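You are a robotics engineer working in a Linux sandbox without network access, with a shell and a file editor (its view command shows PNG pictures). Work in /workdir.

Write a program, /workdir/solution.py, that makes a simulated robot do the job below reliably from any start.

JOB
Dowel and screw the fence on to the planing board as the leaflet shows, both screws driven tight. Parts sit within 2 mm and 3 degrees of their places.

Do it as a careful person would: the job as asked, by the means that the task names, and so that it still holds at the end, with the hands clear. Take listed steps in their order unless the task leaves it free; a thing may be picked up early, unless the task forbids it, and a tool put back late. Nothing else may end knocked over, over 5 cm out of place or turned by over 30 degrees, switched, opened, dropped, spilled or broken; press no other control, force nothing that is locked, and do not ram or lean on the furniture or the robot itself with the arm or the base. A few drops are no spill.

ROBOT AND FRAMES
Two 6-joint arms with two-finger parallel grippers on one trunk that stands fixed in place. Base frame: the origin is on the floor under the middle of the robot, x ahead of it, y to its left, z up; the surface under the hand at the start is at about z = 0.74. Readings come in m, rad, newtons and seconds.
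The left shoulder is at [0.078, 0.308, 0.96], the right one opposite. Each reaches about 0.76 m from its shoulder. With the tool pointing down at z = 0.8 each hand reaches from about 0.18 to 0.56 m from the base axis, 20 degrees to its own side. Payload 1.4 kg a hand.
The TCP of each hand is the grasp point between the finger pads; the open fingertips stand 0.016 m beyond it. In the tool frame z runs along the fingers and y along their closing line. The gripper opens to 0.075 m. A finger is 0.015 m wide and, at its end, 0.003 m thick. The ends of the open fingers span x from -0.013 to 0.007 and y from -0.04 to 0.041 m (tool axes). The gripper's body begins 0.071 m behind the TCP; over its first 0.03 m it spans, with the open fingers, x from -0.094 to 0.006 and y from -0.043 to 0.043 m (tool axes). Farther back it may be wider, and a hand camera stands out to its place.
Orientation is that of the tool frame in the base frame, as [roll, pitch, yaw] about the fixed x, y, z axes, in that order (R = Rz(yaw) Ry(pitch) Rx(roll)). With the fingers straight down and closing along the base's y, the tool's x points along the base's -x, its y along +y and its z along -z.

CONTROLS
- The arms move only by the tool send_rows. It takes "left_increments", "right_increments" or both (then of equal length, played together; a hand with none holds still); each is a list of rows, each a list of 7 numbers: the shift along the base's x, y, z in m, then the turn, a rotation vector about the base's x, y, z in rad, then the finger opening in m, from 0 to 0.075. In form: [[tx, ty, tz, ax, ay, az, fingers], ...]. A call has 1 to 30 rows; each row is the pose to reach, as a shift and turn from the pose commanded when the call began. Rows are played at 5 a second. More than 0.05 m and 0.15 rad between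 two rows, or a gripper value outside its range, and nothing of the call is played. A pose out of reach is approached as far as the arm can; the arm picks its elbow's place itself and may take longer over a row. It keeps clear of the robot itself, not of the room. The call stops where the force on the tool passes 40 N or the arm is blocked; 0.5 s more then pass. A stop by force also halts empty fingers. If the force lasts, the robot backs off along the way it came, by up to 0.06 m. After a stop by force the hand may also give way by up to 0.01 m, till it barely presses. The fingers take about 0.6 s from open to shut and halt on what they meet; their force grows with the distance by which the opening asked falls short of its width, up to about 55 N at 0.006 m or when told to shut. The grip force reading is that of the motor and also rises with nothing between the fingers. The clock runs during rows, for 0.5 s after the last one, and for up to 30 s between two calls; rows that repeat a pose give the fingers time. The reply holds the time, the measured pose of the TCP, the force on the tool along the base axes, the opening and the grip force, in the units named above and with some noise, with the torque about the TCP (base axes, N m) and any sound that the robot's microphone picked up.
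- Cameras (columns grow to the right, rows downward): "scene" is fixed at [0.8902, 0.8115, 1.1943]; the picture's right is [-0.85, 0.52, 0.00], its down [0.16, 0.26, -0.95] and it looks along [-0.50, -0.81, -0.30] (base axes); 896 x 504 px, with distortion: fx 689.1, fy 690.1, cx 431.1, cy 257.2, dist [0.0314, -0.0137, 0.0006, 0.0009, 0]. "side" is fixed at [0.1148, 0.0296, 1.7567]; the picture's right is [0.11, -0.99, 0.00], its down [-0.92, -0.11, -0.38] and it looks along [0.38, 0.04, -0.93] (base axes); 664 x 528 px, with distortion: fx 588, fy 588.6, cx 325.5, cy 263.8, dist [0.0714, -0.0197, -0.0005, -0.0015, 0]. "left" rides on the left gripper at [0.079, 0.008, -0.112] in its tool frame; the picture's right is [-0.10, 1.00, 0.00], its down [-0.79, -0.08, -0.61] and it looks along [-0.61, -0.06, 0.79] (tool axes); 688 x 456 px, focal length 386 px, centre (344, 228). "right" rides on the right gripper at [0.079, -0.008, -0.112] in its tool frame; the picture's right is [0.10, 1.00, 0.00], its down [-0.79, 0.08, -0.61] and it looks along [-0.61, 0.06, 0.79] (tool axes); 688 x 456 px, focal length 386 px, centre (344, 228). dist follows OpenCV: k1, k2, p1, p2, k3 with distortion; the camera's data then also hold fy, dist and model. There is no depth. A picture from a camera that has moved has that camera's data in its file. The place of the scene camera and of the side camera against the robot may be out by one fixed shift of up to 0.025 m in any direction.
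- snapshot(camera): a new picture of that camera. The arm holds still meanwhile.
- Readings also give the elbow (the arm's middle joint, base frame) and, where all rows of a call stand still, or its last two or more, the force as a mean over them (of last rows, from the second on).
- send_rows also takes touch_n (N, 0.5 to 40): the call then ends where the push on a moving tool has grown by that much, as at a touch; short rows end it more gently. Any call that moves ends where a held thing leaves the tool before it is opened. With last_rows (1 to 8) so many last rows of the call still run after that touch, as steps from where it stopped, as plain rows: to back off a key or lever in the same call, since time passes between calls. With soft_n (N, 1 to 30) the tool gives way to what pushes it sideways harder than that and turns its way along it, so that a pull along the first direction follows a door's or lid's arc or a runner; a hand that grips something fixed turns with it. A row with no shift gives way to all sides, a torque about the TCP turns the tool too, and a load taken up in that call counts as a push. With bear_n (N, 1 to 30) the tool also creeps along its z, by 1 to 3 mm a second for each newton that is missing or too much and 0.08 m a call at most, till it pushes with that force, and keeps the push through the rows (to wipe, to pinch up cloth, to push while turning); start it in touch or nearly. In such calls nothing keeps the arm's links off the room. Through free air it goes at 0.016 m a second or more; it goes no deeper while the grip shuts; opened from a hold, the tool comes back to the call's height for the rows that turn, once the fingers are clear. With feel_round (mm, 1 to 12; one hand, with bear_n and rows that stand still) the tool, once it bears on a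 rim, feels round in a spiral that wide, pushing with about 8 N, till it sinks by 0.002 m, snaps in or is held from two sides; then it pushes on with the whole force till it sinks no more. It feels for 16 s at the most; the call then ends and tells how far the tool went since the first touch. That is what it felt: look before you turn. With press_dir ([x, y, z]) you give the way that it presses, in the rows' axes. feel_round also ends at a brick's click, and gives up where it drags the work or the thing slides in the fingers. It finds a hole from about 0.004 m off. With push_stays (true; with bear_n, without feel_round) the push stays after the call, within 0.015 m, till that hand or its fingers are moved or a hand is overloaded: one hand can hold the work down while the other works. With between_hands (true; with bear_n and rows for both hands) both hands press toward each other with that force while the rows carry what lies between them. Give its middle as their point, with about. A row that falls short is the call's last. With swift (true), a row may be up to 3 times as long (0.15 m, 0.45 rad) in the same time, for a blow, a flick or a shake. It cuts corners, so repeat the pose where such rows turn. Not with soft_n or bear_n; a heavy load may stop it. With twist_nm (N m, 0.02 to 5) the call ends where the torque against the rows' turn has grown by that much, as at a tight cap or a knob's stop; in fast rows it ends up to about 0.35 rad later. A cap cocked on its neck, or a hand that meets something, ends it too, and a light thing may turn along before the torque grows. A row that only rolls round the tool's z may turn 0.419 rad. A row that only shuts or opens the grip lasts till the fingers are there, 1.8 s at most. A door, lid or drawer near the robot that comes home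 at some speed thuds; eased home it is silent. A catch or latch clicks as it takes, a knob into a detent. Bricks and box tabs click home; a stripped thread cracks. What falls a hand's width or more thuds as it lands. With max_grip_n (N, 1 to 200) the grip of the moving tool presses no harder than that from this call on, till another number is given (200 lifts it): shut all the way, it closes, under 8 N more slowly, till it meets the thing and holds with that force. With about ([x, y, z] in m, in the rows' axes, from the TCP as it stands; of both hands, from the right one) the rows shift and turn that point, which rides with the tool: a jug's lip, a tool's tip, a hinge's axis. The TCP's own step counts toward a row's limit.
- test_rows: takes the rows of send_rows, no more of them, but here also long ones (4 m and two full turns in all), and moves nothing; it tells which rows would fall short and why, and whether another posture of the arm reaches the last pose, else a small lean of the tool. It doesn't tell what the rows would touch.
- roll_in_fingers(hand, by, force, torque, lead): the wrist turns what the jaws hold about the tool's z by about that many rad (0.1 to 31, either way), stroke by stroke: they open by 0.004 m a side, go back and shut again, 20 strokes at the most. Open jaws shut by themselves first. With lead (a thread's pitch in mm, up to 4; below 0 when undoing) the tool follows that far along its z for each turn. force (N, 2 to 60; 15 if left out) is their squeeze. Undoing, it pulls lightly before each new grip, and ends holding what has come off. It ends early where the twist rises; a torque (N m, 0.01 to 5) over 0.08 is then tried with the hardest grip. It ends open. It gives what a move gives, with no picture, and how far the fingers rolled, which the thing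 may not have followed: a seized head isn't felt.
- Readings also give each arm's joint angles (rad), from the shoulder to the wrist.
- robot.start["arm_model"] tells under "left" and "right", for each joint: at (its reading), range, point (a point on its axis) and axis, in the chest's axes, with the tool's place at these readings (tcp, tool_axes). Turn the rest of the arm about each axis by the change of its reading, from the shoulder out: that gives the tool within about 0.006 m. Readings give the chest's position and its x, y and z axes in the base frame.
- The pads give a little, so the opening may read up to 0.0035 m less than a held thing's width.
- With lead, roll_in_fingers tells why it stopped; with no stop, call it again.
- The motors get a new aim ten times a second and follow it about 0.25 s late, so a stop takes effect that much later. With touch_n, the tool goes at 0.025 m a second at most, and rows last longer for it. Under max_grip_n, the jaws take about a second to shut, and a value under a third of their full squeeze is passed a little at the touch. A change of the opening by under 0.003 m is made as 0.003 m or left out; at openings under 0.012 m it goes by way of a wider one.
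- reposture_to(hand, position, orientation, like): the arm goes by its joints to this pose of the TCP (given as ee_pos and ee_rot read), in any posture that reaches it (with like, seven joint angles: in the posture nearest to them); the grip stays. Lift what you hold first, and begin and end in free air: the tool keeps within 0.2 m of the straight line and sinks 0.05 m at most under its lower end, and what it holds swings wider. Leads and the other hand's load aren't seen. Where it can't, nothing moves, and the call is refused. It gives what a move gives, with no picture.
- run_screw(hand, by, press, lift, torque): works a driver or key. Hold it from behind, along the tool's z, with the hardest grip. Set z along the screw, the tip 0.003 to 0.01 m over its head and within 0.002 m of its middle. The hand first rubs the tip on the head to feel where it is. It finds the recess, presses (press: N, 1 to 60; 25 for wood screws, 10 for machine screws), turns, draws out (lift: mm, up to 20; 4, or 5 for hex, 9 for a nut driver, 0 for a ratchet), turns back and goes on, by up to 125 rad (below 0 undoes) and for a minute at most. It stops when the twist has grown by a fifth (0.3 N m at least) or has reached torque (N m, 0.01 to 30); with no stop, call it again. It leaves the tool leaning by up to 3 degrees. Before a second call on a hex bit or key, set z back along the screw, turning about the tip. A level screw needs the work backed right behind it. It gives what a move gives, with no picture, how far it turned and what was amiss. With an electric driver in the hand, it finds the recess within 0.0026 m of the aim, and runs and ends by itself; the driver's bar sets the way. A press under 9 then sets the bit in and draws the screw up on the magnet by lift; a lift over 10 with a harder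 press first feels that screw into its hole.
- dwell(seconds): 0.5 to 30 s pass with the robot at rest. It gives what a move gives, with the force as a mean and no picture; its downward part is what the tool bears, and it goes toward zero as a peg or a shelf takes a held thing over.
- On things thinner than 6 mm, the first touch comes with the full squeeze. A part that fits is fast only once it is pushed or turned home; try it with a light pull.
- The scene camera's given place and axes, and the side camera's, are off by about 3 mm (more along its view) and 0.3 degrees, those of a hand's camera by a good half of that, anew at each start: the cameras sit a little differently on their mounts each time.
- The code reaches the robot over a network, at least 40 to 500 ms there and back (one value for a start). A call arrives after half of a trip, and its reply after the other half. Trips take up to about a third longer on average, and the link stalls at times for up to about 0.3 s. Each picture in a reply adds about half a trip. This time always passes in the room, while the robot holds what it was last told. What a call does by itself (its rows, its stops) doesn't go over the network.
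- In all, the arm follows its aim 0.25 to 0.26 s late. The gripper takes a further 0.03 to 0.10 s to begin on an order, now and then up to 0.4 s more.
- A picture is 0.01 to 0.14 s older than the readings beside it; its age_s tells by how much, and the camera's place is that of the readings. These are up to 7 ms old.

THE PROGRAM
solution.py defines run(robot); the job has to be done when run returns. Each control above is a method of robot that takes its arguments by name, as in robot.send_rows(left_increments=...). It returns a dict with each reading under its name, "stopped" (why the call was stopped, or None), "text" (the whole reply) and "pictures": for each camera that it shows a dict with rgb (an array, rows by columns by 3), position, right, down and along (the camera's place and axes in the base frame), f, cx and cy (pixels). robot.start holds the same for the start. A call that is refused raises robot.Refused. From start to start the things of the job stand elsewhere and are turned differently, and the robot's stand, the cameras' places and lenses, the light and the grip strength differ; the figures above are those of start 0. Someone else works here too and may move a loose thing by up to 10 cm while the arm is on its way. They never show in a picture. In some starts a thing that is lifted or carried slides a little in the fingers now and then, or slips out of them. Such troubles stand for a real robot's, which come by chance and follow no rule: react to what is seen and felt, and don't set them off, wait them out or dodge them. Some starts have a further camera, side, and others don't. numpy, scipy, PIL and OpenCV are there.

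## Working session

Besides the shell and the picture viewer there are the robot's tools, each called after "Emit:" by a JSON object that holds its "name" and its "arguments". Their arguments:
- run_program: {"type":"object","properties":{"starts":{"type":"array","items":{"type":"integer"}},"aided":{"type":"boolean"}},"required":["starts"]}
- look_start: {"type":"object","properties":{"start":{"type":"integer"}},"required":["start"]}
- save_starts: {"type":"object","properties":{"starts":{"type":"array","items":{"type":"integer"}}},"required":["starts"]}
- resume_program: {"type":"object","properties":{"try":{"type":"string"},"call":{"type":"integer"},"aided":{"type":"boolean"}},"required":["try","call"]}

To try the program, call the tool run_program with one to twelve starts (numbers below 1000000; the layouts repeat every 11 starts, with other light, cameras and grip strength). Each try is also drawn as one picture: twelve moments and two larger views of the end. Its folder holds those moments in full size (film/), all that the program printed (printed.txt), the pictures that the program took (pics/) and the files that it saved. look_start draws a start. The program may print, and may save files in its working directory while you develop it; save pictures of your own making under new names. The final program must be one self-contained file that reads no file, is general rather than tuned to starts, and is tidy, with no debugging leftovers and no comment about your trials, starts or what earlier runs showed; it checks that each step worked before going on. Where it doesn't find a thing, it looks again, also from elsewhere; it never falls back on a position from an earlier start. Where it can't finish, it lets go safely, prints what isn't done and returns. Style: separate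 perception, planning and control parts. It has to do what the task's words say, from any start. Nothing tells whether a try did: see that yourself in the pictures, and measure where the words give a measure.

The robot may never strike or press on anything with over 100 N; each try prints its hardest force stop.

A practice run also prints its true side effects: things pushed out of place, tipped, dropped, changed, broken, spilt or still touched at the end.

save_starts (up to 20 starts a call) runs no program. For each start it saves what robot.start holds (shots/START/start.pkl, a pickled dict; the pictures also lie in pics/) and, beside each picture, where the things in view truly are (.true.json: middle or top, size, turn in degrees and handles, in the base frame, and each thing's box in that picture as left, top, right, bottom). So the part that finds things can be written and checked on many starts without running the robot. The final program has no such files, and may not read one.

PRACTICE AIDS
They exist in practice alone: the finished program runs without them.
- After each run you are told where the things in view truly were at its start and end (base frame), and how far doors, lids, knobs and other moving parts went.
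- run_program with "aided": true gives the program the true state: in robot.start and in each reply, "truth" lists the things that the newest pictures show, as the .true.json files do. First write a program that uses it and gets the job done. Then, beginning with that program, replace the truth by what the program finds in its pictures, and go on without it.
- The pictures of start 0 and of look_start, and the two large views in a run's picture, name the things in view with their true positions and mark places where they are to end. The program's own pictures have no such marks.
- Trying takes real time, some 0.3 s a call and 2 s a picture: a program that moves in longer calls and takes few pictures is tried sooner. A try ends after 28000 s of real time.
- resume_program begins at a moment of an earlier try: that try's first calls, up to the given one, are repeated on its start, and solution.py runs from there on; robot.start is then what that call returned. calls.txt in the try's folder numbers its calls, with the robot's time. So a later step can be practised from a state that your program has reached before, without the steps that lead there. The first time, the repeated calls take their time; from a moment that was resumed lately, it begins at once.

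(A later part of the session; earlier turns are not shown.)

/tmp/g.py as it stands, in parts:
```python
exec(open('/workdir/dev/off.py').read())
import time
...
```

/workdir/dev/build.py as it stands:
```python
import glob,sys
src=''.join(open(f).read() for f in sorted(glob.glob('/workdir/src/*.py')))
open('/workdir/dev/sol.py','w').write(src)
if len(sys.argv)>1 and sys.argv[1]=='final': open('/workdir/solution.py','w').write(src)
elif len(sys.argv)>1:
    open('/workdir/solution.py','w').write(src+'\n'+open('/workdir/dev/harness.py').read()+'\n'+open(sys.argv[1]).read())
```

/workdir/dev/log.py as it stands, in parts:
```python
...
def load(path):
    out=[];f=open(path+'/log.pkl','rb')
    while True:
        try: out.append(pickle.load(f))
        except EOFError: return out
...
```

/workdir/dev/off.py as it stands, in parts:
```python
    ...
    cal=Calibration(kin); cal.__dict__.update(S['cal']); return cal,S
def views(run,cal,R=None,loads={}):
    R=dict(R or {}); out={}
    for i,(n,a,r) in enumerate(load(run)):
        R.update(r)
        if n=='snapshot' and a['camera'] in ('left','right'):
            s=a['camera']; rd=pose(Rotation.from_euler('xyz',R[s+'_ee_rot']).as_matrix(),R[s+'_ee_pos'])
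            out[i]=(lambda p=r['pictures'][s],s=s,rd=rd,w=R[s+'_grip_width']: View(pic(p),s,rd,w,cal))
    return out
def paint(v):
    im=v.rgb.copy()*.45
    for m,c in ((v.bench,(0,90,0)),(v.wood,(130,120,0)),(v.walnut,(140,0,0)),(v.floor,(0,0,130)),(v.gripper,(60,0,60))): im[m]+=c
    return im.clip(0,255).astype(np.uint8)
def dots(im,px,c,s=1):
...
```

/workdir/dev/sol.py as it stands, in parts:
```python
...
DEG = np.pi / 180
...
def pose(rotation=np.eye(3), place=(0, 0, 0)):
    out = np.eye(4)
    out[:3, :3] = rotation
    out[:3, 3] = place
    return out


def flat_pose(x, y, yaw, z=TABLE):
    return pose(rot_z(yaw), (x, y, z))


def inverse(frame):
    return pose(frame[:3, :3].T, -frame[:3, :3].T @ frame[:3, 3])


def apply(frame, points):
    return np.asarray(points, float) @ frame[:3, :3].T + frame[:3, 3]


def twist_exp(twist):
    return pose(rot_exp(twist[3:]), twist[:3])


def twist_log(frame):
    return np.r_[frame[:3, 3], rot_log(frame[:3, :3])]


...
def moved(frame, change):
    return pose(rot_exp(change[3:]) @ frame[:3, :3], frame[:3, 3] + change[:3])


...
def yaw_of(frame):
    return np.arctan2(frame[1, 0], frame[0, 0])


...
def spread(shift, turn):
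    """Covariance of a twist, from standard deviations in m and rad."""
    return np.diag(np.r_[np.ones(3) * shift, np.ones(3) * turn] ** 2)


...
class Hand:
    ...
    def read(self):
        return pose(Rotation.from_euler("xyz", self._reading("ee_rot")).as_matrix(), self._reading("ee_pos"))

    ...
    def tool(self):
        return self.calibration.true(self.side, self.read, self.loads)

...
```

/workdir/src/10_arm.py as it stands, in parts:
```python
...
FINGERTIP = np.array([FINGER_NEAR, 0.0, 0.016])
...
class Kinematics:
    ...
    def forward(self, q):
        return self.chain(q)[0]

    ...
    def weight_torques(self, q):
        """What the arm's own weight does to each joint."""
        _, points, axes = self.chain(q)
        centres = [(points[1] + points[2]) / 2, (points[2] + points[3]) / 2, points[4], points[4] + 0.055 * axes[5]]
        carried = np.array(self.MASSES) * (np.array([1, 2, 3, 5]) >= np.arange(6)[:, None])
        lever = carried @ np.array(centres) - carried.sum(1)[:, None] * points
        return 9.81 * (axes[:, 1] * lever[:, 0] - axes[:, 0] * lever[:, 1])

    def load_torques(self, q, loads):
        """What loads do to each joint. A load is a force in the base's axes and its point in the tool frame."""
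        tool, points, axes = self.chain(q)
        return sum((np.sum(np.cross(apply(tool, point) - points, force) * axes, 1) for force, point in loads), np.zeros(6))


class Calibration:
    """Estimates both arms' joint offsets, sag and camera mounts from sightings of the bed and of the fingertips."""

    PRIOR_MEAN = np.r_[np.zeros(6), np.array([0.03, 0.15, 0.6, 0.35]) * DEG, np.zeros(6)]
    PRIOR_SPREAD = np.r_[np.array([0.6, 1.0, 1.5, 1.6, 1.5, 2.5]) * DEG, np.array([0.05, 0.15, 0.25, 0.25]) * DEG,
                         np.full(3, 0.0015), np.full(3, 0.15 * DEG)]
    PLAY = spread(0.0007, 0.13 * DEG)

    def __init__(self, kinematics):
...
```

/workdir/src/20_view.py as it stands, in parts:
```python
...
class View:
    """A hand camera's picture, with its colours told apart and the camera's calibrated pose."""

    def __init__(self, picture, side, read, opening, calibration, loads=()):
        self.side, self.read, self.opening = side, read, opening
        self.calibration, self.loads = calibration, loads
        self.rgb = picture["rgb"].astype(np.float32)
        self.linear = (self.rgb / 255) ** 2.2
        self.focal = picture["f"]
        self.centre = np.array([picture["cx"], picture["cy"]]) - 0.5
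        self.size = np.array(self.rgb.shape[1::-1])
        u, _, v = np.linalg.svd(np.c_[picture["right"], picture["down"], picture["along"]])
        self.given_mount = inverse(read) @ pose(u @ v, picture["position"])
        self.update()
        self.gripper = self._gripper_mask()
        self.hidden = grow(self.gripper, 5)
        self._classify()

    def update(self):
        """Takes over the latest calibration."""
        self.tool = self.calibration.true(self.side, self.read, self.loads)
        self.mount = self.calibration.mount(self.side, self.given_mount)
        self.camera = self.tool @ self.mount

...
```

```bash
cd /workdir; python3 - <<'EOF'
p='src/10_arm.py'; s=open(p).read()
s=s[:s.index('class Calibration:')]+'''class Posture:
    """An arm's state: the joints' readings, where each stands in its play, and the loads on the tool."""

    def __init__(self, side, joints, slack, loads=()):
        self.side, self.joints, self.slack, self.loads = side, joints, slack, loads


class Calibration:
    """Estimates what separates each tool's true pose from its reading, from sightings of the bed and the fingertips.

    An arm's terms are its base's shift and turn, its wrist's offsets and sag, and its camera's shift and turn.
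    """

    BASE, WRIST, SAG, MOUNT = slice(0, 6), slice(6, 9), slice(9, 11), slice(11, 17)
    MEAN = np.r_[np.zeros(9), 0.5 * DEG, 0.33 * DEG, np.zeros(6)]
    SPREAD = np.r_[[0.0045] * 3, [0.5 * DEG] * 3, [1.5 * DEG] * 3, [0.15 * DEG] * 2, [0.0015] * 3, [0.15 * DEG] * 3]
    ARM_SAG = np.array([0.025, 0.13]) * DEG
    PLAY = 0.15 * DEG
    NOISE = spread(0.0004, 0.06 * DEG)

    def __init__(self, kinematics):
        self.kinematics = kinematics
        self.terms = {side: self.MEAN.copy() for side in kinematics}
        self.marks = []
        self.sightings = []
        self.fingertips = {}
        self.misfit = 0.0

    def _torques(self, posture):
        arm = self.kinematics[posture.side]
        return arm.weight_torques(posture.joints) + arm.load_torques(posture.joints, posture.loads)

    def _bend(self, slack, torques, terms):
        """True angles less readings. A joint under torque lies at that end of its play."""
        leaning = np.clip(torques / 0.12, -1, 1)
        play = leaning * self.PLAY + (1 - np.abs(leaning)) * slack
        return play + np.r_[0, self.ARM_SAG, terms[self.SAG], 0] * torques + np.r_[0, 0, 0, terms[self.WRIST]]

    def _base(self, side, terms):
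        point = self.kinematics[side].base
        return pose(place=point) @ twist_exp(terms[self.BASE]) @ pose(place=-point)

    def _true(self, posture, torques, terms):
        bent = posture.joints + self._bend(posture.slack, torques, terms)
        return self._base(posture.side, terms) @ self.kinematics[posture.side].forward(bent)

    def true(self, posture):
        """Where the tool truly is."""
        return self._true(posture, self._torques(posture), self.terms[posture.side])

    def nominal(self, side, true):
        """A true pose as seen from the arm's own base."""
        return inverse(self._base(side, self.terms[side])) @ true

    def joints(self, side, true, slack=np.zeros(6), loads=()):
        """The readings at which the tool truly has this pose."""
        terms = self.terms[side]
        bent = self.kinematics[side].joints(self.nominal(side, true))
        return bent - self._bend(slack, self._torques(Posture(side, bent, slack, loads)), terms)

    def mount(self, side, given):
        return given @ twist_exp(self.terms[side][self.MOUNT])

    def count(self, side):
        return sum(sighting[0].side == side for sighting in self.sightings)

    def add_fingertips(self, view, pixel):
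        self.fingertips[view.side] = (view.given_mount, (pixel - view.centre) / view.focal)
        self._take(self._solve(self.sightings, self.marks))

    def add_bed(self, view, fit):
        """Takes in a fit of the bed and gives the bed's pose. Where the fit can't be reconciled, the bed was moved."""
        covariance = np.linalg.inv(fit.information + np.linalg.inv(spread(0.1, 0.5))) + self.NOISE
        sighting = (view.posture, self._torques(view.posture), view.given_mount, inverse(view.mount) @ fit.in_tool,
                    np.linalg.inv(np.linalg.cholesky(covariance)))
        elsewhere = self.marks + [np.r_[fit.world[:2, 3], yaw_of(fit.world)]]
        options = []
        for marks, penalty in ((self.marks, 0), (elsewhere, 20)):
            if marks and not (options and options[0][0] < self.misfit + 25):
                sightings = self.sightings + [(*sighting, len(marks) - 1)]
                found = self._solve(sightings, marks)
                options.append((2 * found.cost + penalty, sightings, found))
        _, self.sightings, found = min(options, key=lambda option: option[0])
        self._take(found)
        return flat_pose(*self.marks[-1])

    def _unpack(self, x):
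        count = 2 * len(self.MEAN)
        return dict(zip(self.kinematics, x[:count].reshape(2, -1))), x[count:].reshape(-1, 3)

    def _take(self, found):
        self.terms, marks = self._unpack(found.x)
        self.marks, self.misfit = list(marks), 2 * found.cost

    def _solve(self, sightings, guesses):
        def residuals(x):
            terms, marks = self._unpack(x)
            out = [(values - self.MEAN) / self.SPREAD for values in terms.values()]
            out.append((marks.ravel() - np.ravel(guesses)) / 0.5)
            for side, (given, ray) in self.fingertips.items():
                tip = apply(inverse(given @ twist_exp(terms[side][self.MOUNT])), FINGERTIP)
                out.append((tip[:2] / tip[2] - ray) / (0.002, 0.004))
            for posture, torques, given, seen, weight, mark in sightings:
                own = terms[posture.side]
                bed = self._true(posture, torques, own)
                error = weight @ twist_log(given @ twist_exp(own[self.MOUNT]) @ seen @ inverse(flat_pose(*marks[mark])) @ bed)
                out.append(error / (1 + error @ error / 50) ** 0.25)
            return np.concatenate(out)

        start = np.r_[np.ravel(list(self.terms.values())), np.ravel(guesses)]
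        return least_squares(residuals, start, x_scale=0.01, method="lm", ftol=1e-3, xtol=1e-5)
'''
s=s.replace('''bed = self._true(posture, torques, own)
                error = weight @ twist_log(given @ twist_exp(own[self.MOUNT]) @ seen @ inverse(flat_pose(*marks[mark])) @ bed)''','''bed = given @ twist_exp(own[self.MOUNT]) @ seen
                error = weight @ twist_log(bed @ inverse(flat_pose(*marks[mark])) @ self._true(posture, torques, own))''')
open(p,'w').write(s)
p='src/20_view.py'; s=open(p).read()
s=s.replace('''    def __init__(self, picture, side, read, opening, calibration, loads=()):
        self.side, self.read, self.opening = side, read, opening
        self.calibration, self.loads = calibration, loads
''','''    def __init__(self, picture, read, posture, opening, calibration):
        self.side, self.posture, self.opening, self.calibration = posture.side, posture, opening, calibration
''').replace("self.calibration.true(self.side, self.read, self.loads)","self.calibration.true(self.posture)")
open(p,'w').write(s)
p='dev/off.py'; s=open(p).read()
a=s.index('def views('); b=s.index('def paint(')
s=s[:a]+'''def views(run,cal,R=None,loads={}):
    R=dict(R or {}); out={}; q={}; slack={s:np.zeros(6) for s in ('left','right')}
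    for i,(n,a,r) in enumerate(load(run)):
        R.update(r); rd={}
        for s in slack:
            if s+'_ee_rot' not in R: continue
            rd[s]=pose(Rotation.from_euler('xyz',R[s+'_ee_rot']).as_matrix(),R[s+'_ee_pos']); j=cal.kinematics[s].joints(rd[s]); slack[s]=np.clip(slack[s]-(j-q.get(s,j)),-cal.PLAY,cal.PLAY); q[s]=j
        if n=='snapshot' and a['camera'] in ('left','right'):
            s=a['camera']
            out[i]=(lambda p=r['pictures'][s],rd=rd[s],P=Posture(s,q[s],slack[s],loads.get(s,())),w=R[s+'_grip_width']: View(pic(p),rd,P,w,cal))
    return out
'''+s[b:]
open(p,'w').write(s)
EOF
python3 dev/build.py; sed -i '/^    continue$/d' /tmp/g.py; timeout 570 python3 /tmp/g.py "range(0,11)"
```

```text
0 1.00/3 0.98/12 0.92/24 1.00/36 1.00/41 0.93/44 1.00/50 1.00/64 0.98/71 0.98/91 0.98/103 3.7
   bed [-2.   2.3  0.5] fence [-3.7  5.   1. ] 0.95 block [-0.3  4.1  0.3] 0.9 stand [-2.6  2.1] 0.88 2.3
   dowel 1 1:-6,5,0 4:-4,4,-1 5:-7,2,6 6:-5,3,1 9:-5,5,0 10:-2,4,1
   dowel 0 1:-3,4,-4 4:-1,5,-0 7:-2,5,-0
1 1.00/3 0.98/10 1.00/14 1.00/21 1.00/25 0.93/28 1.00/31 1.00/45 - 0.98/53 0.90/62 3.6
   bed [-7.6  0.7  0.1] fence [-6.5  1.   0.7] 1.0 block [-7.2  0.5  0.3] 0.87 stand [-8.7  0.4] 0.96 1.8
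   dowel 1 1:-9,1,1 3:-7,2,-1 4:-8,1,0 8:-8,1,-1
   dowel 0 3:-7,2,-0
2 0.99/7 0.94/18 1.00/26 1.00/35 1.00/37 0.92/49 1.00/55 1.00/76 1.00/81 1.00/89 0.98/98 3.2
   bed [6.  2.3 0.1] fence [5.6 4.1 0.4] 0.97 block [ 5.2  2.7 -0. ] 0.94 stand [4.8 1.3] 0.95 2.3
   dowel 0 0:5,1,0 6:4,1,1
   dowel 1 4:6,3,10 6:4,2,11 8:6,2,10 9:6,2,13 10:6,2,8
3 0.99/7 0.97/14 1.00/17 1.00/28 1.00/32 0.92/39 0.99/44 1.00/58 0.97/131 1.00/140 0.98/145 3.7
   bed [-0.8  2.9  0.4] fence [-0.8  5.6  0.7] 0.97 block [-0.2  4.6  0.3] 0.97 stand [-1.2  2.6] 0.93 2.6
   dowel 1 0:-0,3,-7 4:-1,3,1 6:-2,3,0 8:-1,4,1 9:-1,4,0 10:0,3,1
   dowel 0 1:-3,5,3 4:-1,5,3 7:-2,6,2
4 1.00/3 0.98/9 1.00/11 1.00/36 1.00/40 0.93/51 1.00/63 1.00/80 0.99/128 0.99/135* 0.90/149* 4.5
   bed [-12.1  -0.7  -0. ] fence [-7.5 -1.4 -0.4] 0.96 block [-7.7 -2.   0.1] 0.96 stand [-8.9 -3.8] 0.97 2.0
   dowel 0 0:-8,-4,1 2:-9,-4,1 6:-12,-1,1 9:-10,-6,1 10:-12,0,1
   dowel 1 1:-11,-2,2 5:-9,-1,16 8:-7,-2,4 9:-7,-4,5
5 0.98/2 1.00/9 1.00/12 1.00/24 1.00/29 0.92/35 1.00/40 0.99/56 1.00/70 0.98/83 0.85/97 3.7
   bed [ 1.2 -3.4 -0.5] fence [ 4.2 -5.7 -0.6] 0.99 block [-2.1 -4.6 -0.9] 0.9 stand [ 2.7 -4.4] 0.94 2.4
   dowel 0 1:2,-5,-4 4:3,-4,-5 5:5,-4,-11 8:3,-5,-3 9:4,-6,-4
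   dowel 1 6:3,-6,-0 8:5,-5,0 9:5,-6,-0 10:6,-6,-1
6 - - 0.92/5 0.94/11 0.95/28 - 0.98/32* 0.99/44* 0.99/51** 1.00/75** 0.94/86** 6.7
   bed [ 23.3 -52.6  -0.5] fence [-3.8  0.9  1. ] 0.96 block None None stand [-5.2 -0.5] 0.94 1.7
   dowel 1 1:-11,-0,14 4:-6,2,14
   dowel 0 4:-6,-0,-0 6:6,-5,1 8:6,-3,-1 9:8,-3,-0 10:8,-5,0
7 0.95/3 0.98/14 1.00/21 0.95/37 0.98/39 0.81/51 1.00/60 1.00/79 1.00/90 1.00/110 - 2.9
   bed [-4.1 -2.5 -0.4] fence [-3.  -2.1 -0.3] 0.98 block [-4.4 -2.4  0.2] 0.91 stand [-4.3 -2.8] 0.92 3.1
   dowel 0 0:-4,-3,8 4:-4,-2,3 6:-5,-4,2 10:-4,-2,2
   dowel 1 1:-6,-0,4 2:-5,-3,1 4:-4,-2,1 7:-4,-2,-0 8:-3,-3,-3
8 0.95/8 0.97/15 1.00/23 1.00/29 1.00/33 0.93/45 1.00/47 0.99/56 0.97/65 0.95/79 0.86/86 2.9
   bed [-6.3 -0.9 -0.2] fence [-5.4 -0.6 -0.1] 0.93 block [-6.3 -1.7  0.4] 0.87 stand [-6.2 -1.6] 0.95 2.1
   dowel 0 0:-5,-2,-2 4:-6,-2,-1 5:-5,-0,-5 6:-6,-2,-2 9:-5,-1,-0 10:-5,-1,-1
   dowel 1 1:-8,-1,1 8:-6,-0,0 9:-5,-0,-0
9 0.96/7 0.99/11 1.00/18 0.99/34 1.00/38 0.95/49 0.99/61 0.99/71 0.98/87 1.00/97 0.99/107 3.2
   bed [ 2.2 -3.4 -0.1] fence [ 5.2 -6.   0. ] 0.97 block [-0.6 -4.9 -0.4] 0.96 stand [ 4.  -4.9] 0.92 2.6
   dowel 0 1:1,-4,0 2:2,-6,-1 4:3,-5,-1 7:3,-4,5
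   dowel 1 6:3,-6,-2 8:4,-5,-1 9:5,-5,-1 10:5,-5,-1
10 0.96/5 0.96/7 1.00/27 1.00/45 1.00/51 0.95/59 0.98/67 1.00/79 0.98/93 0.97/106 0.98/114 3.4
   bed [-4.6 -9.6 -0.6] fence [ -1.3 -10.3  -1.1] 0.98 block [ -7.1 -10.5  -0.7] 0.91 stand [-1.1 -8.8] 0.98 2.4
   dowel 0 0:-4,-10,-4 2:-5,-13,-1 4:-4,-12,-2 8:-6,-10,-1
   dowel 1 1:-4,-12,9
```

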